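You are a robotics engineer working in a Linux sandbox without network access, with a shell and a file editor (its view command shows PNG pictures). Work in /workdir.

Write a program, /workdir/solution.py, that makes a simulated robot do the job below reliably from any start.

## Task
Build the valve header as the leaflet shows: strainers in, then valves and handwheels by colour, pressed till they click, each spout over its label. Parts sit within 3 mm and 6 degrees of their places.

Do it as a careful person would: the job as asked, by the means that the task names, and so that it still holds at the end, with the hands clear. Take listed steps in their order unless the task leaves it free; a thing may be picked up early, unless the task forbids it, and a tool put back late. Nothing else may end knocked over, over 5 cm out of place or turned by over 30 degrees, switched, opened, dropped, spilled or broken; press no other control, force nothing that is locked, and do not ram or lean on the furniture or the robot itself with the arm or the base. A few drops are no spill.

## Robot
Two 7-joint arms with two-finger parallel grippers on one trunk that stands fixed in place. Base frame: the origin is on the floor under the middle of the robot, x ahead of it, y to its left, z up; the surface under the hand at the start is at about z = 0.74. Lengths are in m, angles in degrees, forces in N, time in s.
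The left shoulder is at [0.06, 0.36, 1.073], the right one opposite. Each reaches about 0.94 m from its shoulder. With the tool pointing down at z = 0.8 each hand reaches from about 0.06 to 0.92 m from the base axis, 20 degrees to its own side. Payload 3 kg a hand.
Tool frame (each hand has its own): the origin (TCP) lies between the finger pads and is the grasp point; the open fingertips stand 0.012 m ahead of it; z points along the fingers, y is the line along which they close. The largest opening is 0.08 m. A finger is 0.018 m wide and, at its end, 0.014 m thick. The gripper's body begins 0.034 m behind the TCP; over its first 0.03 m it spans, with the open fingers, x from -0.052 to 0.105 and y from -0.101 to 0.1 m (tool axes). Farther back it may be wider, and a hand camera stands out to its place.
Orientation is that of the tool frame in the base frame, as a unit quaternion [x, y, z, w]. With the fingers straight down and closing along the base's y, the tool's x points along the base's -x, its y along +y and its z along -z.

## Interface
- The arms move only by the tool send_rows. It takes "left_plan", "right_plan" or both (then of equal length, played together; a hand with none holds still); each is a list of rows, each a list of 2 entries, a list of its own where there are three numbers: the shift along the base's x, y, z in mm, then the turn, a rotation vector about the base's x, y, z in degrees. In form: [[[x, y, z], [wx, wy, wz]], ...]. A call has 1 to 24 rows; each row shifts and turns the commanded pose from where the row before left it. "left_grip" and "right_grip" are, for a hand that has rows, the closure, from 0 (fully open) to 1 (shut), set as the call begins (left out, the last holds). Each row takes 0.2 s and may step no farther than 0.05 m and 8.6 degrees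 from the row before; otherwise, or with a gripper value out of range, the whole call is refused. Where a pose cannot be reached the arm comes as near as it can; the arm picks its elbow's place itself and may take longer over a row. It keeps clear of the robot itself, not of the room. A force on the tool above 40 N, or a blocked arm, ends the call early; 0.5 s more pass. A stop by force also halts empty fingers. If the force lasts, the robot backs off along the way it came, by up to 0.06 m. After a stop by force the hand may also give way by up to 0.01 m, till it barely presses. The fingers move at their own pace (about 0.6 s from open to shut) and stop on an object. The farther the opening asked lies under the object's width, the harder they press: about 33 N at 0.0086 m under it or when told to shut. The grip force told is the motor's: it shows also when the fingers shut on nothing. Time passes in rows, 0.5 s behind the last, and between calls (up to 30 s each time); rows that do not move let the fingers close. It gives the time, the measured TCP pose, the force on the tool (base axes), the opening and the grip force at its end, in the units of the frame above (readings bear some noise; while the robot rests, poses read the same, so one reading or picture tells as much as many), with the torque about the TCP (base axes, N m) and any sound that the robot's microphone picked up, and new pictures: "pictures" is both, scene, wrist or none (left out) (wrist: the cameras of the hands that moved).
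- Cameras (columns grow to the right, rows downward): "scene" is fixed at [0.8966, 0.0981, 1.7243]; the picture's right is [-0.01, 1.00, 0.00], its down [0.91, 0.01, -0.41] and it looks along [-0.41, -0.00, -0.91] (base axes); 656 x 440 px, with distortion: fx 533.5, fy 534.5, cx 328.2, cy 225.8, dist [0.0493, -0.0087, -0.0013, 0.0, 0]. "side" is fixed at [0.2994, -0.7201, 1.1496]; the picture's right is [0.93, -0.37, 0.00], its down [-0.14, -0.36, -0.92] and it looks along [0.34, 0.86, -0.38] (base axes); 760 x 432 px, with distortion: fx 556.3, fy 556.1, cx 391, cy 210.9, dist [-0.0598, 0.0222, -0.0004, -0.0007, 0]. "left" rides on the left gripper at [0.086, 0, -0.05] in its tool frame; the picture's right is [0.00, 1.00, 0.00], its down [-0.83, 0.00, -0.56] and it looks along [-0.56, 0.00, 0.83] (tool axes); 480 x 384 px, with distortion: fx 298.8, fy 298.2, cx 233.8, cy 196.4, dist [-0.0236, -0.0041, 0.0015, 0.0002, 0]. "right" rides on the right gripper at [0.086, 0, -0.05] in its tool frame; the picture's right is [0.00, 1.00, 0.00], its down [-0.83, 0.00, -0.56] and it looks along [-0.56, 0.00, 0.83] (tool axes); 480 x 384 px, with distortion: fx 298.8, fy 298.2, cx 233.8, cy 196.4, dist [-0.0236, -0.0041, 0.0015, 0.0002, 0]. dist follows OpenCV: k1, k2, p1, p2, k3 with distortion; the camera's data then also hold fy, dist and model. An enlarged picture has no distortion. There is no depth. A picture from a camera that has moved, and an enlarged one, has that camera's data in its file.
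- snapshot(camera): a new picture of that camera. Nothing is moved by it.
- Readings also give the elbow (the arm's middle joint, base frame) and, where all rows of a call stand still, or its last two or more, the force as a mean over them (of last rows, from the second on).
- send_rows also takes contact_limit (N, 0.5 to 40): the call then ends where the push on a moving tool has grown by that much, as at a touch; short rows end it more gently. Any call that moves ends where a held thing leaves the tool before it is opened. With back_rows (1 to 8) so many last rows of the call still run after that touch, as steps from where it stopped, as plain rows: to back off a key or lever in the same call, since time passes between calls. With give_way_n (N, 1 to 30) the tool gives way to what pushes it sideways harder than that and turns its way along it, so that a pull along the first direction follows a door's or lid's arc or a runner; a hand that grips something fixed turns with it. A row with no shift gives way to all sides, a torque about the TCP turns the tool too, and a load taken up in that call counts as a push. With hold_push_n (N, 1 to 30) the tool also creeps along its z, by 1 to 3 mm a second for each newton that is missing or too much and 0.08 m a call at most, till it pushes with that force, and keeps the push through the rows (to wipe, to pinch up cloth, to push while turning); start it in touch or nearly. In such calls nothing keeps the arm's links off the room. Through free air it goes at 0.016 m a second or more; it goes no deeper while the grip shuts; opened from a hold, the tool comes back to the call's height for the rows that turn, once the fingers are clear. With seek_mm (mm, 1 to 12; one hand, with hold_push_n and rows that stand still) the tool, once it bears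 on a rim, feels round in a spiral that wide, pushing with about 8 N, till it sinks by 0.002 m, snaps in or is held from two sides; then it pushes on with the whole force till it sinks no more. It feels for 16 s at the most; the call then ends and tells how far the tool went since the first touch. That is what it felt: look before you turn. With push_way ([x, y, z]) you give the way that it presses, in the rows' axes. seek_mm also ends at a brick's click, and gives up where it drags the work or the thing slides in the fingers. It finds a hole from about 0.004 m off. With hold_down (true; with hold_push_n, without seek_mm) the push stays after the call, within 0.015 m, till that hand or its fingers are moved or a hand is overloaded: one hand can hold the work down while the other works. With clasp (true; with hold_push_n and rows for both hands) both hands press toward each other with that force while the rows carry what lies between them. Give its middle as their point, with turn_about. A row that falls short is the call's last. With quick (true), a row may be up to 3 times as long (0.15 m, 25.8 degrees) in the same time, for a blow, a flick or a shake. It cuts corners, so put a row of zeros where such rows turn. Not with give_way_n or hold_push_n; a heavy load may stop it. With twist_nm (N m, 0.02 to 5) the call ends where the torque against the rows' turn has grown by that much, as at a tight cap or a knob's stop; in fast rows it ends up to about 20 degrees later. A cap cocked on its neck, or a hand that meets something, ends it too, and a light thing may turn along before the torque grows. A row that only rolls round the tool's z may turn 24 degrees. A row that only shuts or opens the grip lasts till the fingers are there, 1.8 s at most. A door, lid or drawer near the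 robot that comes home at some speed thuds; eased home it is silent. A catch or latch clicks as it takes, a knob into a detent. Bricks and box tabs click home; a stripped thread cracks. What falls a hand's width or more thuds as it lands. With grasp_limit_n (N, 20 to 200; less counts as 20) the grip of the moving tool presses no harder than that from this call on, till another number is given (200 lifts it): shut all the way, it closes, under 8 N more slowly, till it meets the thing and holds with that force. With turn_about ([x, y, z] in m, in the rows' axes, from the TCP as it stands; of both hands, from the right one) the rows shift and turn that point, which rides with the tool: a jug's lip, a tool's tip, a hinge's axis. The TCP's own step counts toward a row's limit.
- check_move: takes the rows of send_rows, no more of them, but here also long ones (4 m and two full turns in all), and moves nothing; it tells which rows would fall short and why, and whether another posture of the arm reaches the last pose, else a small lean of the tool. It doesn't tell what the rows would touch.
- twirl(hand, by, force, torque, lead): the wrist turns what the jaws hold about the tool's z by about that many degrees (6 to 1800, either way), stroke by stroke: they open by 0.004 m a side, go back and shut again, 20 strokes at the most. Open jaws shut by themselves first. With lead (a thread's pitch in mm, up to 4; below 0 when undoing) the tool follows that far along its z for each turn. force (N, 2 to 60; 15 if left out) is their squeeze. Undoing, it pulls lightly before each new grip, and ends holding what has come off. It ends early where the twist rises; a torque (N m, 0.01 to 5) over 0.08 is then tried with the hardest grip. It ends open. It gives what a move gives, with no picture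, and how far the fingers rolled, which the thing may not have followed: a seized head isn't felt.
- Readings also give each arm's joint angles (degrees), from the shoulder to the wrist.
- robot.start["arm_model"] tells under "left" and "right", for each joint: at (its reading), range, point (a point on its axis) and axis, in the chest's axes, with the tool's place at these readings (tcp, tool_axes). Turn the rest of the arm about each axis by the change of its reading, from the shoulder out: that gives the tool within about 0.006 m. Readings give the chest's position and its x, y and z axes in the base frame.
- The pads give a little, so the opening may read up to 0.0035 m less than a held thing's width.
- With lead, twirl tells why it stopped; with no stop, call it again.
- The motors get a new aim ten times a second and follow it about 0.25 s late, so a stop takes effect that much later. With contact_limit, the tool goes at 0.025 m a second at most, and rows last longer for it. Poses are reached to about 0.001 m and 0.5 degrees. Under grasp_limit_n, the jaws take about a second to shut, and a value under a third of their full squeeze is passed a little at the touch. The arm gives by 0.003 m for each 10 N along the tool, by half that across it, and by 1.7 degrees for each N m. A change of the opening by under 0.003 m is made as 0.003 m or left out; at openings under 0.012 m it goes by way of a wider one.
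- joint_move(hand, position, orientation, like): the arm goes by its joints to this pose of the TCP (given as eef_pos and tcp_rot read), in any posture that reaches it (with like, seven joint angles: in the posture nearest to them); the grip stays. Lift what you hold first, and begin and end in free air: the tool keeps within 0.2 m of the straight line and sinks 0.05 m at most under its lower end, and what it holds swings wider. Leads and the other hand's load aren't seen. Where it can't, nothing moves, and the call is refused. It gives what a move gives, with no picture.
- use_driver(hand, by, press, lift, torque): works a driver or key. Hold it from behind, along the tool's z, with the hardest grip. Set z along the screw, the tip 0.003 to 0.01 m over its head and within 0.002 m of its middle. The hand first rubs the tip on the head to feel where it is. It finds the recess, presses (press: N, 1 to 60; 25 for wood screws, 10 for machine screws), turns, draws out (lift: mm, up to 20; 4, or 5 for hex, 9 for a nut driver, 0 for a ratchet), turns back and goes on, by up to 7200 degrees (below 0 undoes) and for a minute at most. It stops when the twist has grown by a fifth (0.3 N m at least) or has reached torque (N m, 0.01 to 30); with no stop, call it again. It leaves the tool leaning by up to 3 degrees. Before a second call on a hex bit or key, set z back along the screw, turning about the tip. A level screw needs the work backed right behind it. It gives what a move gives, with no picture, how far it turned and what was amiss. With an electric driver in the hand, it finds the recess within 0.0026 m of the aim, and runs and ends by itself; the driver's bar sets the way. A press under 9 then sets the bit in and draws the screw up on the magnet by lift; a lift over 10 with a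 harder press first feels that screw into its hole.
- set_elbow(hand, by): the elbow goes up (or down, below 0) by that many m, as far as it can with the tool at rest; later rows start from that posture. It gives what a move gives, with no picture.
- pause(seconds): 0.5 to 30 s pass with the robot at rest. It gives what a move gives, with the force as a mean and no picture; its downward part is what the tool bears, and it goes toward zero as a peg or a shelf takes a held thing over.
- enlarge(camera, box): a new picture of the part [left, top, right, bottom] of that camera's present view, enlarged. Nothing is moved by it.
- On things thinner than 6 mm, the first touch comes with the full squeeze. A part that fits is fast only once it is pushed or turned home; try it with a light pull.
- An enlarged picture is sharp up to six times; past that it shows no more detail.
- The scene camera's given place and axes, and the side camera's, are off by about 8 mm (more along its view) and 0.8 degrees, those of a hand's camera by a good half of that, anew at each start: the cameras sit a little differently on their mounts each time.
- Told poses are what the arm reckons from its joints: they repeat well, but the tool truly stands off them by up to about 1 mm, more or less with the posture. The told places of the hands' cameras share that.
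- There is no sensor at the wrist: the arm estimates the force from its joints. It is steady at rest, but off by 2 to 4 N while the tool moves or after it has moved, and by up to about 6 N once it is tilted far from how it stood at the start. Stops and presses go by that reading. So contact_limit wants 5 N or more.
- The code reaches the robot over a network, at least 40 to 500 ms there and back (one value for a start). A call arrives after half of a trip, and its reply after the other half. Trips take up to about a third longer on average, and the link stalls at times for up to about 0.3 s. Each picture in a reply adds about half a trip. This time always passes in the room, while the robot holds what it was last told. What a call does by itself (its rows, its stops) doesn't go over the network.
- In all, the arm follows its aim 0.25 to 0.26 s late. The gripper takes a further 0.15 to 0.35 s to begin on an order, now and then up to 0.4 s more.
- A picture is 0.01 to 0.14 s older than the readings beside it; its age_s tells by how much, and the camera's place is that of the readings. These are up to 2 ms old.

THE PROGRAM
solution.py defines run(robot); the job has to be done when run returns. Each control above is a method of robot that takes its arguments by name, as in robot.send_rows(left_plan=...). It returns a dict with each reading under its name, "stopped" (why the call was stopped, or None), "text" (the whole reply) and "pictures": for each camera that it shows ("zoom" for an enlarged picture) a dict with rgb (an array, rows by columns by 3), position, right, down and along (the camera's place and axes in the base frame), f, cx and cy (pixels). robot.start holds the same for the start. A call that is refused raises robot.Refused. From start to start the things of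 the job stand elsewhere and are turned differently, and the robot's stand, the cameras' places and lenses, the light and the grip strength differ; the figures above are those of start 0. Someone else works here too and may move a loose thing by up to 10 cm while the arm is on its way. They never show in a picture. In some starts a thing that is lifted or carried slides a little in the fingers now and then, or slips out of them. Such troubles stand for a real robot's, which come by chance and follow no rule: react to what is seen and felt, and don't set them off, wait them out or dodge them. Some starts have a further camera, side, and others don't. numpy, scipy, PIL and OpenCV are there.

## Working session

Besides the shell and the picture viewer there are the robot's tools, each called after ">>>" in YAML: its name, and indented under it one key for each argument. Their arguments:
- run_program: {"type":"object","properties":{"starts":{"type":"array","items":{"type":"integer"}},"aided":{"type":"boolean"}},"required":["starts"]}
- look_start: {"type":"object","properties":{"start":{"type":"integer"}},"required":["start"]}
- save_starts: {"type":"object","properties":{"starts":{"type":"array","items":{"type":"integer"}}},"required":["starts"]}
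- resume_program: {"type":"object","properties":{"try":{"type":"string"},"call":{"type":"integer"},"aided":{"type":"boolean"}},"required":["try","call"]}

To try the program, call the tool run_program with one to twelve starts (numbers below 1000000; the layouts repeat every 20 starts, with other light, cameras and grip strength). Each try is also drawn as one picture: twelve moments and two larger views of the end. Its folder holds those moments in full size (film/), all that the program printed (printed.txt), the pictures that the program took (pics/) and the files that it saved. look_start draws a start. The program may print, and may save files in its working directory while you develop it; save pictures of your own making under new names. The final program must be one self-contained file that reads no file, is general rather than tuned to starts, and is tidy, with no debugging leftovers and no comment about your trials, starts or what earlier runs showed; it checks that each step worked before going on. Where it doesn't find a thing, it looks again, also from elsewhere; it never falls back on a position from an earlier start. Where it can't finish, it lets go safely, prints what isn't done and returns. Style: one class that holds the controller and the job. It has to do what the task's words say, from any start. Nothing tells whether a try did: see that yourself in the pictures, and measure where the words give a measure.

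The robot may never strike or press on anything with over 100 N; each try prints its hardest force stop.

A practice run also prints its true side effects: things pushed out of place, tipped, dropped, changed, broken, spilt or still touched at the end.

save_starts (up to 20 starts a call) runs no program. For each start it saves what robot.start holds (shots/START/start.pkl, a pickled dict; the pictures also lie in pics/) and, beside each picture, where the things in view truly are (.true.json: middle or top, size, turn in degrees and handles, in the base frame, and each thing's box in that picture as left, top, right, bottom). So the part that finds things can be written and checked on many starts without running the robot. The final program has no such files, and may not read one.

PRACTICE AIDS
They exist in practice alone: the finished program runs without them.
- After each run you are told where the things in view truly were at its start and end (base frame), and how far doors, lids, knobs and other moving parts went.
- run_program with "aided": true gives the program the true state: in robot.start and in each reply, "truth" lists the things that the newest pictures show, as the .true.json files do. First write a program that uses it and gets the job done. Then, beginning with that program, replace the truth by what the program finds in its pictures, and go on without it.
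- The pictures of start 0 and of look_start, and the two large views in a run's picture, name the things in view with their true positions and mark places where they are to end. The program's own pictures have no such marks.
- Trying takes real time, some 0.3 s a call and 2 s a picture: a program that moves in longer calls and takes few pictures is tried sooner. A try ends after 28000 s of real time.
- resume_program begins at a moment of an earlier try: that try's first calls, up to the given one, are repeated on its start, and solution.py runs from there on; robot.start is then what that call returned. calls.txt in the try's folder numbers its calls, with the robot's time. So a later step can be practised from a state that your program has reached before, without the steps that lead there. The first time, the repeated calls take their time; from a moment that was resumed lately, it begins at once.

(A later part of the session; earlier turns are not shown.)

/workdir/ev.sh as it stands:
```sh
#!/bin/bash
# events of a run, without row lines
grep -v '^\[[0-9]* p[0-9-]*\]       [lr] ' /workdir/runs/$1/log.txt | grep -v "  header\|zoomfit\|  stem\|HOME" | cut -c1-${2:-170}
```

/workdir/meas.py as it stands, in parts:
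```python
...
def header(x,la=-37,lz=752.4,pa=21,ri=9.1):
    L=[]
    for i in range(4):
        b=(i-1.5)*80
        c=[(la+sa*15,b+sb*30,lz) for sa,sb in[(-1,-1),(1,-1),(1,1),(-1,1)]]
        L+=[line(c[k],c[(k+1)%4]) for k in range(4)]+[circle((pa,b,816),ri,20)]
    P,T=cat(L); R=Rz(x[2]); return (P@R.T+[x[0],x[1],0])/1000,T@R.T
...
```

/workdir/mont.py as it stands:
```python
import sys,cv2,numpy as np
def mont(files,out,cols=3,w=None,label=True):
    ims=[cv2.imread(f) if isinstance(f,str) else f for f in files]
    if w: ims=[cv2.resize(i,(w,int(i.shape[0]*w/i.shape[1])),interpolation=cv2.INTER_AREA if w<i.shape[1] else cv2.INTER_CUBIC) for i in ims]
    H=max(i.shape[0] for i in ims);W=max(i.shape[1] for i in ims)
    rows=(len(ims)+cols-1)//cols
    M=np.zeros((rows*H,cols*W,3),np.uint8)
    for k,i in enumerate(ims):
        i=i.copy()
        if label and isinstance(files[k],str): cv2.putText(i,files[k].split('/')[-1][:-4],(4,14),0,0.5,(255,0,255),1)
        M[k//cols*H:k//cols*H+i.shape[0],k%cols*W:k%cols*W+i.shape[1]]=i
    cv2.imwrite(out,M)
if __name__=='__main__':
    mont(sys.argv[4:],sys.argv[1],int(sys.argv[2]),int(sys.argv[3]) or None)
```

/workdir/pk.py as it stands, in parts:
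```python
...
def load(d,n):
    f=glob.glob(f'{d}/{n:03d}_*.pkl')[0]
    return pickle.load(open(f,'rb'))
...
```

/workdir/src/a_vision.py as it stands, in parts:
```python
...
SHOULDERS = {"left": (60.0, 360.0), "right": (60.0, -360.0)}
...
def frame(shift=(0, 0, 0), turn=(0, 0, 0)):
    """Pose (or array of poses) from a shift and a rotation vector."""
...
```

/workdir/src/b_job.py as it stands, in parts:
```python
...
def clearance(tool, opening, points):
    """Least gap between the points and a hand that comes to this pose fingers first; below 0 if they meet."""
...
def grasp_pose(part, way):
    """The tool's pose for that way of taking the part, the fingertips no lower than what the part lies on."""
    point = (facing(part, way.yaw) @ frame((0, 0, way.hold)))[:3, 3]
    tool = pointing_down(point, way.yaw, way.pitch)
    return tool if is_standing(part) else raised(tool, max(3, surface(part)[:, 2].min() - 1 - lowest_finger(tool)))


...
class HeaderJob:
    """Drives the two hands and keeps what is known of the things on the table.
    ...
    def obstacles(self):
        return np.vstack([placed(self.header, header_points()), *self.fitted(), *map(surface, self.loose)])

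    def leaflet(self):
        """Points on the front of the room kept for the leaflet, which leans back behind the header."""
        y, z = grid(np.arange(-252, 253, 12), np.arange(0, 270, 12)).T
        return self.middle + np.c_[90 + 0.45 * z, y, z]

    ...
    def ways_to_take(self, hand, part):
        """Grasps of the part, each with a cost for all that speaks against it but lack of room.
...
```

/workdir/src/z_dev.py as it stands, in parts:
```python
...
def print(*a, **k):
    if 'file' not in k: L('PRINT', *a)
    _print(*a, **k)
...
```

```bash
cd /workdir && ./ev.sh 022_start3 150 | sed -n '/install valve 2/,/install valve 3/p' | grep -v "> None" | head -70; echo; ./ev.sh 022_start7 150 | sed -n '/install valve 1/,/install valve 2/p' | grep -v "> None" | head -80
```

```text
[344 p100] install valve 2 0
[344 p100] pick left valve blue 0.77 579.9 436.6 744.2 r -0.0 -0.0 -1.5 blue 0
[344 p100]   WAY left cost 1.1 room 7.6 yaw -2.0 pitch 0.0 hold 45.0 end False
[347 p101]   confirm 0 valve blue 0.82 579.7 436.4 780.4 tilt 0 head 0 -> same ERR -0.1 0.4 -0.3 yaw 0 tilt 0 blue p
[347 p101]   AGAIN valve blue 0.82 579.7 436.4 780.4 tilt 0 head 0
[347 p101]   WAY left cost 1.1 room 7.6 yaw 0.0 pitch 0.0 hold 45.0 end False
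[350 p102]   confirm 0 valve blue 0.86 580.0 436.5 780.4 tilt 0 head 0 -> same ERR 0.2 0.5 -0.3 yaw 0 tilt 0 blue p
[350 p102]   AGAIN valve blue 0.86 580.0 436.5 780.4 tilt 0 head 0
[354 p102] mount left 2
[357 p102] DROP valve blue 605.8 240.0 926.9 r -0.1 -0.2 9.3
[359 p103]    LIES blue push-fit valve 582 260 778 tilt 35 yaw -61.0
[361 p103] PRINT valve 3: the valve slipped out of the left hand
[363 p104]   confirm 0 valve red 0.67 671.9 339.4 778.6 tilt 0 head -1 -> same ERR 2.0 1.4 -2.1 yaw 0 tilt 0 red pu
[367 p108]   confirm 1 valve red 0.66 672.9 339.9 777.4 tilt 1 head -0 -> valve red 0.86 670.2 338.4 780.4 tilt 0 head -0 ERR 0.4 0.4 -0.3 yaw 0 tilt 
[375 p115]   confirm 0 valve red 0.53 674.5 339.6 777.1 tilt 0 head 107 -> valve red 0.68 670.8 338.7 780.1 tilt 0 head 127 ERR 1.0 0.7 -0.6 yaw 0 til
[383 p122]   confirm 0 valve red 0.65 670.8 338.8 779.6 tilt 0 head -0 -> valve red 0.85 670.0 338.4 780.7 tilt 0 head -0 ERR 0.2 0.4 0.0 yaw 0 tilt 0
[388 p127]   confirm 1 valve red 0.65 671.2 339.0 779.0 tilt 0 head -0 -> valve red 0.86 669.9 338.4 780.8 tilt 0 head -0 ERR 0.1 0.4 0.1 yaw 0 tilt 0
[396 p134]   confirm 0 valve red 0.64 671.7 339.6 779.3 tilt 0 head -1 -> valve red 0.88 670.0 338.3 780.4 tilt 0 head -1 ERR 0.2 0.3 -0.3 yaw 0 tilt 
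[397 p135]   confirm 1 valve red 0.62 673.1 340.6 778.1 tilt 1 head -0 -> valve red 0.88 670.0 338.3 780.5 tilt 0 head -1 ERR 0.2 0.3 -0.2 yaw 0 tilt 
[405 p142]   confirm 0 valve None 0.47 665.1 331.8 775.7 tilt 0 head -146 -> valve None 0.57 667.3 334.5 771.7 tilt 0 head -145 ERR -2.5 -3.5 -9.0 yaw
[410 p147]   confirm 1 valve red 0.46 670.7 339.3 779.9 tilt 0 head 92 -> valve red 0.56 669.8 338.1 781.2 tilt 0 head 93 ERR -0.0 0.1 0.5 yaw 0 tilt 
[416 p152]   confirm 0 valve red 0.69 672.4 337.6 778.9 tilt 0 head -0 -> same ERR 2.6 -0.4 -1.8 yaw 0 tilt 0 red pu
[417 p153]   confirm 1 valve red 0.69 672.2 337.7 779.0 tilt 0 head -0 -> valve red 0.86 670.1 338.0 780.5 tilt 0 head -0 ERR 0.3 0.0 -0.2 yaw 0 tilt 
[424 p159]   confirm 0 valve red 0.74 670.3 338.4 780.3 tilt 0 head -0 -> same ERR 0.5 0.4 -0.4 yaw 0 tilt 0 red pu
[425 p160]   confirm 1 valve red 0.74 670.1 338.4 780.7 tilt 0 head -0 -> valve red 0.89 670.0 338.5 780.9 tilt 0 head -0 ERR 0.2 0.5 0.2 yaw 0 tilt 0
[449 p181]   confirm 0 wheel red 0.92 624.0 -179.8 752.7 tilt 0 head 0 -> same ERR 1.0 0.2 -0.8 yaw 0 tilt 0 red ha
[469 p199]   confirm 0 valve red 0.59 673.1 338.1 779.0 tilt 0 head -0 -> valve red 0.82 670.2 338.4 780.5 tilt 0 head -0 ERR 0.4 0.4 -0.2 yaw 0 tilt 
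[471 p201]   confirm 1 valve red 0.59 672.7 338.1 779.2 tilt 0 head -0 -> valve red 0.82 670.2 338.4 780.5 tilt 0 head -0 ERR 0.4 0.4 -0.2 yaw 0 tilt 
[473 p203]   confirm 1 valve None 0.44 611.5 251.5 758.4 tilt 84 head -61 -> valve None 0.57 610.5 252.5 758.9 tilt 87 head -59 ERR 22.4 -11.3 -22.2 y
[477 p207]   WAY left cost 11.2 room 1.8 yaw -78.0 pitch -14 hold 19 end False
[477 p207]   WAY right cost 24.6 room -1.3 yaw 120.0 pitch -14 hold 19 end False
[477 p207] pick left valve None 0.57 592.1 283.1 757.0 r 89.5 5.8 43.5 blue 0
[477 p207]   WAY left cost 11.2 room 1.8 yaw -78.0 pitch -14 hold 19 end False
[480 p209]   confirm 0 valve red 0.76 670.0 338.1 780.4 tilt 0 head 0 -> same ERR 0.2 0.1 -0.3 yaw 0 tilt 0 red pu
[480 p209]   AGAIN valve red 0.76 670.0 338.1 780.4 tilt 0 head 0
[482 p210]   confirm 0 valve red 0.65 671.8 339.2 778.6 tilt 0 head -1 -> same ERR 2.0 1.2 -2.1 yaw 0 tilt 0 red pu
[486 p214]   confirm 1 valve red 0.66 672.7 339.7 777.6 tilt 1 head -1 -> valve red 0.86 670.1 338.3 780.5 tilt 0 head -0 ERR 0.3 0.3 -0.2 yaw 0 tilt 
[487 p215]   confirm 1 valve None 0.52 704.2 351.4 764.1 tilt 124 head 20 -> valve None 0.53 700.7 349.8 767.2 tilt 124 head 20 ERR 3.2 1.5 42.2 yaw 0
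[492 p220]   WAY left cost 10.4 room 1.7 yaw 0.0 pitch 14 hold 19 end False
[492 p220]   WAY right cost 45.4 room -2.4 yaw 44.0 pitch -28 hold 12 end False
[492 p220] pick left valve None 0.53 673.0 339.5 787.2 r -43.0 116.5 0.2 blue 0
[492 p220]   WAY left cost 10.4 room 1.7 yaw 0.0 pitch 14 hold 19 end False
[495 p222]   confirm 0 valve red 0.77 669.9 338.4 780.7 tilt 0 head -0 -> same ERR 0.1 0.4 -0.0 yaw 0 tilt 0 red pu
[497 p224]   AGAIN valve red 0.77 669.9 338.4 780.7 tilt 0 head -0
[499 p225]   confirm 0 valve red 0.66 671.8 339.2 778.7 tilt 0 head -1 -> same ERR 1.9 1.2 -2.0 yaw 0 tilt 0 red pu
[503 p229]   confirm 1 valve red 0.66 672.6 339.6 777.7 tilt 1 head -1 -> valve red 0.87 670.1 338.4 780.4 tilt 0 head -0 ERR 0.3 0.4 -0.3 yaw 0 tilt 
[511 p236]   confirm 0 valve red 0.53 674.4 339.4 777.0 tilt 0 head 106 -> valve red 0.70 670.5 338.3 780.2 tilt 0 head 127 ERR 0.7 0.3 -0.5 yaw 0 til
[518 p242]   confirm 0 valve red 0.66 670.5 338.6 779.9 tilt 0 head -0 -> same ERR 0.7 0.6 -0.8 yaw 0 tilt 0 red pu
[522 p246]   confirm 1 valve red 0.66 670.9 338.8 779.2 tilt 0 head -0 -> valve red 0.84 669.9 338.2 780.9 tilt 0 head -0 ERR 0.1 0.2 0.2 yaw 0 tilt 0
[530 p253]   confirm 0 valve red 0.64 672.6 339.9 779.1 tilt 0 head -0 -> valve red 0.89 670.4 338.3 780.5 tilt 0 head -1 ERR 0.6 0.3 -0.2 yaw 0 tilt 
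[531 p254]   confirm 1 valve red 0.62 673.8 340.8 778.0 tilt 1 head -0 -> valve red 0.89 670.4 338.3 780.5 tilt 0 head -1 ERR 0.6 0.3 -0.2 yaw 0 tilt 
[539 p261]   confirm 0 valve None 0.53 667.2 334.0 772.0 tilt 0 head -144 -> valve None 0.56 667.7 335.2 770.6 tilt 0 head -144 ERR -2.1 -2.8 -10.1 ya
[543 p265]   confirm 1 valve red 0.48 672.7 341.9 776.4 tilt 1 head 92 -> valve red 0.56 669.7 338.2 780.9 tilt 0 head 92 ERR -0.1 0.2 0.2 yaw 0 tilt 
[550 p271]   confirm 0 valve red 0.68 672.6 337.9 778.6 tilt 0 head 0 -> same ERR 2.8 -0.1 -2.1 yaw 0 tilt 0 red pu
[551 p272]   confirm 1 valve red 0.68 673.4 337.7 777.8 tilt 1 head 0 -> valve red 0.86 669.9 338.3 780.4 tilt 0 head -0 ERR 0.1 0.3 -0.3 yaw 0 tilt 0
[558 p278]   confirm 0 valve red 0.74 670.2 338.3 780.1 tilt 0 head -0 -> same ERR 0.4 0.3 -0.6 yaw 0 tilt 0 red pu
[560 p280]   confirm 1 valve red 0.74 670.1 338.4 780.3 tilt 0 head -0 -> valve red 0.89 669.9 338.5 780.6 tilt 0 head -0 ERR 0.1 0.5 -0.1 yaw 0 tilt 
[561 p281]   confirm 1 valve blue 0.56 589.0 264.2 780.7 tilt 29 head -124 -> valve blue 0.81 588.4 264.1 782.6 tilt 34 head -116 ERR -0.3 1.8 1.3 yaw
[563 p283]   WAY left cost 2.2 room 4.9 yaw 62.0 pitch 0 hold 45 end False
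[563 p283]   WAY right cost 3.6 room 3.6 yaw 68.0 pitch -14 hold 45 end False
[563 p283] pick left valve blue 0.81 597.2 281.9 753.0 r 26.7 -21.1 23.2 blue 0
[563 p283]   WAY left cost 2.2 room 4.9 yaw 62.0 pitch 0 hold 45 end False
[566 p285]   confirm 1 valve None 0.69 588.8 262.9 780.8 tilt 34 head -116 -> valve None 0.84 588.7 263.0 780.9 tilt 35 head -116 ERR -0.0 0.9 -0.4 ya
[566 p285]   AGAIN valve blue 0.84 588.7 263.0 780.9 tilt 35 head -116
[566 p285]   WAY left cost 2.5 room 4.2 yaw 62.0 pitch 0 hold 45 end False
[570 p287]   confirm 1 valve None 0.75 588.7 263.3 780.7 tilt 35 head -116 -> valve None 0.86 588.8 263.2 780.8 tilt 35 head -116 ERR 13.8 -0.2 2.7 ya
[570 p287]   AGAIN valve blue 0.86 588.8 263.2 780.8 tilt 35 head -116
[574 p287] put_down left
[574 p287]   DOWN 416.7 42.8 787.7 yaw -137 pitch 34 part tilt 1
[578 p289]   HELD valve 0.68 was 24.7 0.0 -40.8 r -27.4 -27.0 87.9 now 24.0 0.6 -40.8 r -25.8 -27.7 86.6

[235 p70] install valve 1 0
[235 p70] pick left valve yellow 0.67 721.0 385.7 744.4 r 0.0 0.0 -0.1 yellow 0
[235 p70]   WAY left cost 1.3 room 7.6 yaw 0.0 pitch 0.0 hold 45.0 end False
[238 p71]   confirm 0 valve None 0.75 720.2 385.6 780.6 tilt 0 head 0 -> same ERR 0.4 0.6 -0.1 yaw 0 tilt 0 yellow
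[238 p71]   AGAIN valve yellow 0.75 720.2 385.6 780.6 tilt 0 head 0
[238 p71]   WAY left cost 1.3 room 7.6 yaw 0.0 pitch 0.0 hold 45.0 end False
[241 p72]   confirm 0 valve None 0.81 719.7 385.3 780.8 tilt 0 head 0 -> same ERR -0.1 0.3 0.1 yaw 0 tilt 0 yellow
[241 p72]   AGAIN valve yellow 0.81 719.7 385.3 780.8 tilt 0 head 0
[247 p72] DROP valve yellow 720.2 385.5 894.1 r -0.1 -0.1 -0.1
[249 p73]    LIES yellow push-fit valve 683 330 769 tilt 91 yaw 132.0
[251 p73] PRINT valve 2: the valve slipped out of the left hand
[253 p74]   confirm 0 valve None 0.70 630.2 385.4 780.4 tilt 0 head 1 -> same ERR 0.4 0.4 -0.3 yaw 0 tilt 0 blue p
[254 p75]   confirm 0 valve red 0.65 720.7 284.9 779.9 tilt 0 head -0 -> valve red 0.86 719.9 285.4 780.9 tilt 0 head 0 ERR 0.1 0.4 0.2 yaw 0 tilt 0 r
[255 p76]   confirm 1 valve None 0.71 631.5 384.8 779.5 tilt 5 head -2 -> valve blue 0.61 630.0 385.4 781.0 tilt 0 head -87 ERR 0.2 0.4 0.3 yaw 0 tilt
[256 p77]   confirm 1 valve red 0.65 720.7 284.8 779.9 tilt 0 head -0 -> valve red 0.85 719.9 285.4 780.9 tilt 0 head 0 ERR 0.1 0.4 0.2 yaw 0 tilt 0 r
[257 p78]   confirm 1 valve yellow 0.59 686.1 326.9 762.7 tilt 91 head -135 -> valve yellow 0.78 686.2 326.4 763.0 tilt 92 head -137 ERR -0.6 0.2 -0.3
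[257 p78]   WAY left cost 12.9 room 3.1 yaw -132.0 pitch -28 hold 12 end False
[257 p78]   WAY right cost 68.1 room -9.5 yaw 40.0 pitch -28 hold 45 end False
[257 p78] pick left valve yellow 0.78 712.2 350.8 764.1 r 100.2 -0.7 -70.5 yellow 0
[257 p78]   WAY left cost 12.9 room 3.1 yaw -132.0 pitch -28 hold 12 end False
[261 p80]   confirm 1 valve yellow 0.80 687.5 326.4 763.5 tilt 91 head -138 -> valve yellow 0.87 687.6 326.2 763.2 tilt 91 head -137 ERR 0.9 0.1 -0.1 
[261 p80]   AGAIN valve yellow 0.87 687.6 326.2 763.2 tilt 91 head -137
[261 p80]   WAY left cost 12.9 room 2.6 yaw -134.0 pitch -28 hold 12 end False
[265 p82]   confirm 1 valve yellow 0.82 687.3 325.6 762.7 tilt 90 head -137 -> valve yellow 0.85 687.3 325.7 762.9 tilt 90 head -137 ERR 0.6 -0.3 -0.5
[265 p82]   AGAIN valve yellow 0.85 687.3 325.7 762.9 tilt 90 head -137
[269 p82] put_down left
[269 p82]   DOWN 463.3 12.6 762.1 yaw -136 pitch -32 part tilt 87
[273 p84]   HELD valve 0.83 was -11.5 0.0 2.8 r 44.8 111.8 26.6 now -12.0 0.0 4.2 r 46.0 115.3 25.3
[273 p84]   DOWN 463.3 12.6 762.0 yaw -136 pitch -36 part tilt 86
[278 p84]   WAY left cost 6.9 room 7.9 yaw 44.0 pitch 14 hold 19 end False
[278 p84]   WAY right cost 7.0 room 7.9 yaw 44.0 pitch 14 hold 19 end False
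[278 p84] pick left valve yellow 0.85 471.9 21.2 758.0 r 94.6 0.7 -72.5 yellow 0
[278 p84]   WAY left cost 6.9 room 7.9 yaw 44.0 pitch 14 hold 19 end False
[282 p86]   confirm 1 valve yellow 0.45 445.8 -4.4 758.9 tilt 87 head -136 -> valve yellow 0.76 446.1 -4.3 757.4 tilt 91 head -136 ERR 0.3 -0.4 -1.0 y
[282 p86]   AGAIN valve yellow 0.76 446.1 -4.3 757.4 tilt 91 head -136
[282 p86]   WAY left cost 6.7 room 6.1 yaw 42.0 pitch 0 hold 19 end False
[286 p88]   confirm 1 valve yellow 0.73 446.0 -4.2 757.3 tilt 91 head -136 -> valve yellow 0.79 446.0 -4.2 757.4 tilt 91 head -136 ERR 0.1 -0.3 -1.1 y
[286 p88]   AGAIN valve yellow 0.79 446.0 -4.2 757.4 tilt 91 head -136
[290 p88] put_down left
[290 p88]   DOWN 463.3 12.6 762.3 yaw -136 pitch 4 part tilt 87
[294 p90]   HELD valve 0.74 was 18.9 0.0 -2.6 r 102.3 -41.7 -100.5 now 19.1 -0.1 -2.1 r 102.8 -41.9 -100.1
[294 p90]   DOWN 463.3 12.6 761.8 yaw -136 pitch 4 part tilt 88
[299 p90]   WAY left cost 6.9 room 8.2 yaw 44.0 pitch -14 hold 19 end False
[299 p90]   WAY right cost 6.8 room 8.2 yaw 44.0 pitch -14 hold 19 end False
[299 p90] pick right valve yellow 0.79 451.0 -0.8 757.4 r -0.3 95.3 69.4 yellow 0
[299 p90]   WAY right cost 6.8 room 8.2 yaw 44.0 pitch -14 hold 19 end False
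[305 p92]   confirm 1 valve yellow 0.70 476.0 25.1 759.4 tilt 88 head 44 -> valve yellow 0.80 475.4 24.9 758.5 tilt 90 head 45 ERR 0.2 0.1 0.1 yaw 44 
[305 p92]   AGAIN valve yellow 0.80 475.4 24.9 758.5 tilt 90 head 45
[305 p92]   WAY right cost 6.8 room 5.6 yaw 44.0 pitch 0 hold 19 end False
[309 p94]   confirm 1 valve yellow 0.72 475.5 25.3 758.3 tilt 90 head 44 -> valve yellow 0.72 475.4 25.6 757.9 tilt 90 head 45 ERR 0.3 0.7 -0.5 yaw 44
[309 p94]   AGAIN valve yellow 0.72 475.4 25.6 757.9 tilt 90 head 45
[313 p94] put_down right
[313 p94]   DOWN 463.3 12.6 762.5 yaw -42 pitch -4 part tilt 87
[316 p96]   HELD valve 0.75 was -18.4 -0.0 -2.9 r 34.7 85.7 34.3 now -19.2 -0.1 -2.5 r 34.5 85.6 34.6
[316 p96]   DOWN 463.3 12.6 762.1 yaw -42 pitch -4 part tilt 86
[321 p96]   WAY left cost 6.7 room 7.5 yaw -42.0 pitch -14 hold 19 end False
[321 p96]   WAY right cost 6.8 room 7.5 yaw -42.0 pitch -14 hold 19 end False
[321 p96] pick left valve yellow 0.72 449.6 25.1 757.5 r 59.2 62.9 1.6 yellow 0
[321 p96]   WAY left cost 6.7 room 7.5 yaw -42.0 pitch -14 hold 19 end False
[326 p98]   confirm 1 valve yellow 0.76 476.4 1.3 759.0 tilt 88 head -43 -> valve yellow 0.86 476.5 1.4 758.1 tilt 91 head -42 ERR -0.1 0.4 -0.3 yaw -
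[326 p98]   AGAIN valve yellow 0.86 476.5 1.4 758.1 tilt 91 head -42
[326 p98]   WAY left cost 6.6 room 8.9 yaw -42.0 pitch -14 hold 19 end False
[330 p100]   confirm 1 valve yellow 0.80 476.8 0.8 757.4 tilt 91 head -42 -> valve yellow 0.81 476.7 0.9 757.5 tilt 90 head -42 ERR 0.1 -0.2 -0.8 yaw 
[330 p100]   AGAIN valve yellow 0.81 476.7 0.9 757.5 tilt 90 head -42
[334 p100] put_down left
[334 p100]   DOWN 463.3 12.6 764.3 yaw 44 pitch -8 part tilt 96
[337 p102]   HELD valve 0.74 was -18.9 -0.0 2.3 r 39.9 98.4 31.0 now -17.2 -0.2 3.5 r 46.8 112.4 27.7
[337 p102]   DOWN 463.3 12.6 764.4 yaw -136 pitch -32 part tilt 88
[343 p102]   WAY left cost 6.9 room 8.2 yaw 44.0 pitch 14 hold 19 end False
[343 p102]   WAY right cost 7.0 room 8.2 yaw 44.0 pitch 14 hold 19 end False
[343 p102] pick left valve yellow 0.81 474.8 23.2 758.5 r 95.7 -0.7 -70.2 yellow 0
[343 p102]   WAY left cost 6.9 room 8.2 yaw 44.0 pitch 14 hold 19 end False
[348 p105]   confirm 1 valve yellow 0.59 445.1 7.1 757.3 tilt 91 head -141 -> valve yellow 0.69 445.1 7.0 757.4 tilt 91 head -141 ERR -0.7 -0.1 -0.6 y
[353 p110]   AGAIN valve yellow 0.69 445.1 7.0 757.4 tilt 91 head -141
[353 p110]   WAY left cost 6.8 room 5.4 yaw 38.0 pitch 0 hold 19 end False
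[357 p112]   confirm 1 valve yellow 0.68 445.1 7.3 757.5 tilt 91 head -141 -> valve yellow 0.71 445.1 7.3 757.4 tilt 91 head -141 ERR -0.7 0.2 -0.8 ya
[357 p112]   AGAIN valve yellow 0.71 445.1 7.3 757.4 tilt 91 head -141
[361 p112] put_down left
[361 p112]   DOWN 463.3 12.6 761.8 yaw -136 pitch 4 part tilt 87
[365 p114]   HELD valve 0.77 was 18.7 0.0 -2.1 r 80.0 -63.1 -78.4 now 18.8 0.3 -1.5 r 81.0 -62.4 -77.7
```

```bash
cd /workdir && ./ev.sh 022_start7 150 | sed -n '/install valve 1/,/install valve 2/p' | grep -v "> None" | tail -n +81 | grep -v confirm; cat > tmp/t5.py <<'E'
from rp import *
def job(hx=678,hy=25,yaw=0):
    j=HeaderJob.__new__(HeaderJob); j.hands=[SimpleNamespace(name=n,held=None) for n in SHOULDERS]
    j.header=frame((hx,hy,740),(0,0,yaw)); j.table=740; j.middle=j.header[:3,3].copy(); j.loose=[]; j.mounted={}; j.blocked=[]; j.trail=None; j.colours=['green','yellow','blue','red']
    return j
if __name__=='__main__':
  j=job()
  p=SimpleNamespace(kind='valve',pose=frame((471.9,21.2,758.0),(94.6,0.7,-72.5)),colour='yellow',score=1); j.loose=[p]
  print('spout',-p.pose[:3,0],'axis',p.pose[:3,2])
  pts=np.vstack([j.obstacles(),j.leaflet()])
  for w in sorted(j.ways_to_take(j.hands[0],p),key=lambda w:w.cost):
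    if w.yaw in(-136,44): print(w, round(clearance(grasp_pose(p,w),w.opening,pts),1))
E
PYTHONPATH=$PYTHONPATH:. python3 tmp/t5.py
```

```text
[365 p114]   DOWN 463.3 12.6 761.2 yaw -136 pitch 4 part tilt 88
[370 p114]   WAY left cost 5.8 room 1.7 yaw -144.0 pitch -28 hold 19 end False
[370 p114]   WAY right cost 6.8 room 6.4 yaw 44.0 pitch -14 hold 19 end False
[370 p114] pick left valve yellow 0.71 450.2 -0.7 758.3 r 27.3 98.6 93.2 yellow 0
[370 p114]   WAY left cost 5.8 room 1.7 yaw -144.0 pitch -28 hold 19 end False
[375 p118]   AGAIN valve yellow 0.75 483.5 16.8 757.5 tilt 90 head 43
[375 p118]   WAY left cost 3.4 room 5.3 yaw -138.0 pitch -28 hold 19 end False
[379 p120]   AGAIN valve yellow 0.78 483.8 17.1 757.6 tilt 90 head 43
[383 p120] put_down left
[383 p120]   DOWN 463.3 12.6 762.4 yaw -136 pitch 54 part tilt 8
[386 p122]   HELD valve 0.82 was 15.7 0.0 -11.7 r 39.8 -53.2 -65.8 now 15.8 0.3 -12.2 r 40.5 -52.8 -65.7
[386 p122]   DOWN 463.3 12.6 762.8 yaw -136 pitch 54 part tilt 8
[391 p122] pick right valve yellow 0.78 463.3 12.0 740.2 r 0.0 0.0 150.4 yellow 0
[391 p122]   WAY right cost 2.6 room 7.6 yaw 150.0 pitch 0.0 hold 45.0 end False
[397 p124]   AGAIN valve yellow 0.67 463.4 15.3 775.9 tilt 0 head 150
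[397 p124]   WAY right cost 2.6 room 7.6 yaw 150.0 pitch 0.0 hold 45.0 end False
[400 p125]   AGAIN valve yellow 0.72 463.6 15.3 776.1 tilt 0 head 150
[404 p125] mount right 1
[408 p127]   HELD valve 0.83 was -0.4 0.0 -45.1 r 0.0 0.1 0.4 now -1.7 0.1 -45.5 r -0.0 0.1 0.1
[411 p129]   HELD valve 0.81 was -1.7 0.1 -45.5 r -0.0 0.1 0.1 now -1.8 0.1 -44.9 r 0.0 0.2 0.1
[441 p131]   MOUNTED valve 1 0.85 -0.0 0.2 49.2 r 0.2 0.2 0.1 ERR 0.1 0.3 0.7 yaw 0 tilt 0 yellow
[441 p131] install valve 2 0
spout [-0.45  0.52  0.72] axis [-0.71 -0.7   0.06]
namespace(cost=np.float64(6.565920661610619), yaw=np.float64(44.0), pitch=np.int64(0), hold=np.int64(19), endwise=np.False_, width=36.0, opening=56.0) 3.8
namespace(cost=np.float64(6.565920661610619), yaw=np.float64(44.0), pitch=np.int64(0), hold=np.int64(45), endwise=np.False_, width=36.0, opening=56.0) -2.0
namespace(cost=np.float64(6.839231086738929), yaw=np.float64(44.0), pitch=np.int64(-14), hold=np.int64(19), endwise=np.False_, width=36.0, opening=56.0) -0.5
namespace(cost=np.float64(6.839231086738929), yaw=np.float64(44.0), pitch=np.int64(-14), hold=np.int64(45), endwise=np.False_, width=36.0, opening=56.0) -2.0
namespace(cost=np.float64(6.8612578863756974), yaw=np.float64(44.0), pitch=np.int64(14), hold=np.int64(19), endwise=np.False_, width=36.0, opening=56.0) 7.9
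namespace(cost=np.float64(6.8612578863756974), yaw=np.float64(44.0), pitch=np.int64(14), hold=np.int64(45), endwise=np.False_, width=36.0, opening=56.0) -2.0
namespace(cost=np.float64(7.485920661610619), yaw=np.float64(-136.0), pitch=np.int64(0), hold=np.int64(19), endwise=np.False_, width=36.0, opening=56.0) 3.8
namespace(cost=np.float64(7.485920661610619), yaw=np.float64(-136.0), pitch=np.int64(0), hold=np.int64(45), endwise=np.False_, width=36.0, opening=56.0) -2.0
namespace(cost=np.float64(7.759231086738929), yaw=np.float64(-136.0), pitch=np.int64(14), hold=np.int64(19), endwise=np.False_, width=36.0, opening=56.0) -0.5
namespace(cost=np.float64(7.759231086738929), yaw=np.float64(-136.0), pitch=np.int64(14), hold=np.int64(45), endwise=np.False_, width=36.0, opening=56.0) -2.0
namespace(cost=np.float64(7.781257886375697), yaw=np.float64(-136.0), pitch=np.int64(-14), hold=np.int64(19), endwise=np.False_, width=36.0, opening=56.0) 7.9
namespace(cost=np.float64(7.781257886375697), yaw=np.float64(-136.0), pitch=np.int64(-14), hold=np.int64(45), endwise=np.False_, width=36.0, opening=56.0) -2.0
namespace(cost=np.float64(8.083256575804606), yaw=np.float64(-136.0), pitch=np.int64(-28), hold=np.int64(19), endwise=np.False_, width=36.0, opening=56.0) 9.8
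namespace(cost=np.float64(8.083256575804606), yaw=np.float64(-136.0), pitch=np.int64(-28), hold=np.int64(45), endwise=np.False_, width=36.0, opening=56.0) -2.0
namespace(cost=np.float64(9.565920661610619), yaw=np.float64(44.0), pitch=np.int64(0), hold=np.int64(12), endwise=np.False_, width=36.0, opening=56.0) 5.4
namespace(cost=np.float64(9.839231086738929), yaw=np.float64(44.0), pitch=np.int64(-14), hold=np.int64(12), endwise=np.False_, width=36.0, opening=56.0) -2.0
namespace(cost=np.float64(9.861257886375697), yaw=np.float64(44.0), pitch=np.int64(14), hold=np.int64(12), endwise=np.False_, width=36.0, opening=56.0) 9.8
namespace(cost=np.float64(10.485920661610619), yaw=np.float64(-136.0), pitch=np.int64(0), hold=np.int64(12), endwise=np.False_, width=36.0, opening=56.0) 5.4
namespace(cost=np.float64(10.759231086738929), yaw=np.float64(-136.0), pitch=np.int64(14), hold=np.int64(12), endwise=np.False_, width=36.0, opening=56.0) -2.0
namespace(cost=np.float64(10.781257886375698), yaw=np.float64(-136.0), pitch=np.int64(-14), hold=np.int64(12), endwise=np.False_, width=36.0, opening=56.0) 9.8
namespace(cost=np.float64(11.083256575804606), yaw=np.float64(-136.0), pitch=np.int64(-28), hold=np.int64(12), endwise=np.False_, width=36.0, opening=56.0) 9.8
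```

```bash
cd /workdir && python3 - <<'E'
import json,glob,numpy as np
np.set_printoptions(suppress=True,precision=0,linewidth=150)
for s in range(20):
    T={}
    for f in glob.glob(f'shots/{s}/pics/*.true.json')+glob.glob(f'shots/{900+s}/pics/*.true.json')+glob.glob(f'shots/{920+s}/pics/*.true.json'):
        for t in json.load(open(f))['things']: T[t['name']]=t
    h=T['copper header']; y=np.radians(h['yaw']+90); m=np.array(h['centre'][:2])*1000+20*np.array([np.cos(y),np.sin(y)])
    l=T.get('header leaflet')
    print(s,m,h['yaw']+90, l and (np.array(l['centre'][:2])*1000-m, l['size'],l['yaw'],l['tilt'],l['foot_top_z']))
E
python3 -c "
import cv2
a=cv2.imread('/workdir/shots/0/pics/000_side.png');b=cv2.imread('/workdir/shots/0/pics/000_scene.png')
from mont import mont
mont([a,b],'/workdir/tmp/a.jpg',2,760)"
```

```text
0 [628.  77.] -3.0 (array([211.,  18.]), [0.42, 0.193, 0.265], -91.0, 0, [0.74, 1.005])
1 [637.  91.] -3.0 (array([193., -43.]), [0.42, 0.193, 0.265], -92.0, 0, [0.74, 1.005])
2 [637. 135.] 5.0 (array([199., -14.]), [0.42, 0.193, 0.265], -92.0, 0, [0.74, 1.005])
3 [631.  85.] 15.0 (array([199.,   4.]), [0.42, 0.193, 0.265], -91.0, 0, [0.74, 1.005])
4 [729. -12.] -4.0 (array([201.,   7.]), [0.42, 0.193, 0.265], -89.0, 0, [0.74, 1.005])
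5 [688.  22.] -1.0 None
6 [634. 135.] -2.0 (array([209.,  27.]), [0.42, 0.193, 0.265], -91.0, 0, [0.74, 1.005])
7 [678.  25.] 0.0 (array([205., -20.]), [0.42, 0.193, 0.265], -91.0, 0, [0.74, 1.005])
8 [679.  23.] -5.0 (array([215.,  -4.]), [0.42, 0.193, 0.265], -90.0, 0, [0.74, 1.005])
9 [641.  -8.] 5.0 (array([183., -44.]), [0.42, 0.193, 0.265], -90.0, 0, [0.74, 1.005])
10 [692.  28.] -5.0 (array([190., -23.]), [0.42, 0.193, 0.265], -89.0, 0, [0.74, 1.005])
11 [683. 170.] 7.0 (array([200.,  -5.]), [0.42, 0.193, 0.265], -88.0, 0, [0.74, 1.005])
12 [628.  75.] -4.0 (array([210.,  19.]), [0.42, 0.193, 0.265], -88.0, 0, [0.74, 1.005])
13 [725. -11.] -2.0 (array([217.,  -9.]), [0.42, 0.193, 0.265], -90.0, 0, [0.74, 1.005])
14 [637.  76.] -12.0 (array([195.,  12.]), [0.42, 0.193, 0.265], -90.0, 0, [0.74, 1.005])
15 [727. 168.] -11.0 None
16 [690.  75.] -3.0 (array([197.,  13.]), [0.42, 0.193, 0.265], -90.0, 0, [0.74, 1.005])
17 [741. -31.] -5.0 (array([197.,   2.]), [0.42, 0.193, 0.265], -93.0, 0, [0.74, 1.005])
18 [688. -17.] 9.0 (array([198.,   2.]), [0.42, 0.193, 0.265], -91.0, 0, [0.74, 1.005])
19 [695.  37.] 7.0 (array([191., -14.]), [0.42, 0.193, 0.265], -92.0, 0, [0.74, 1.005])
```

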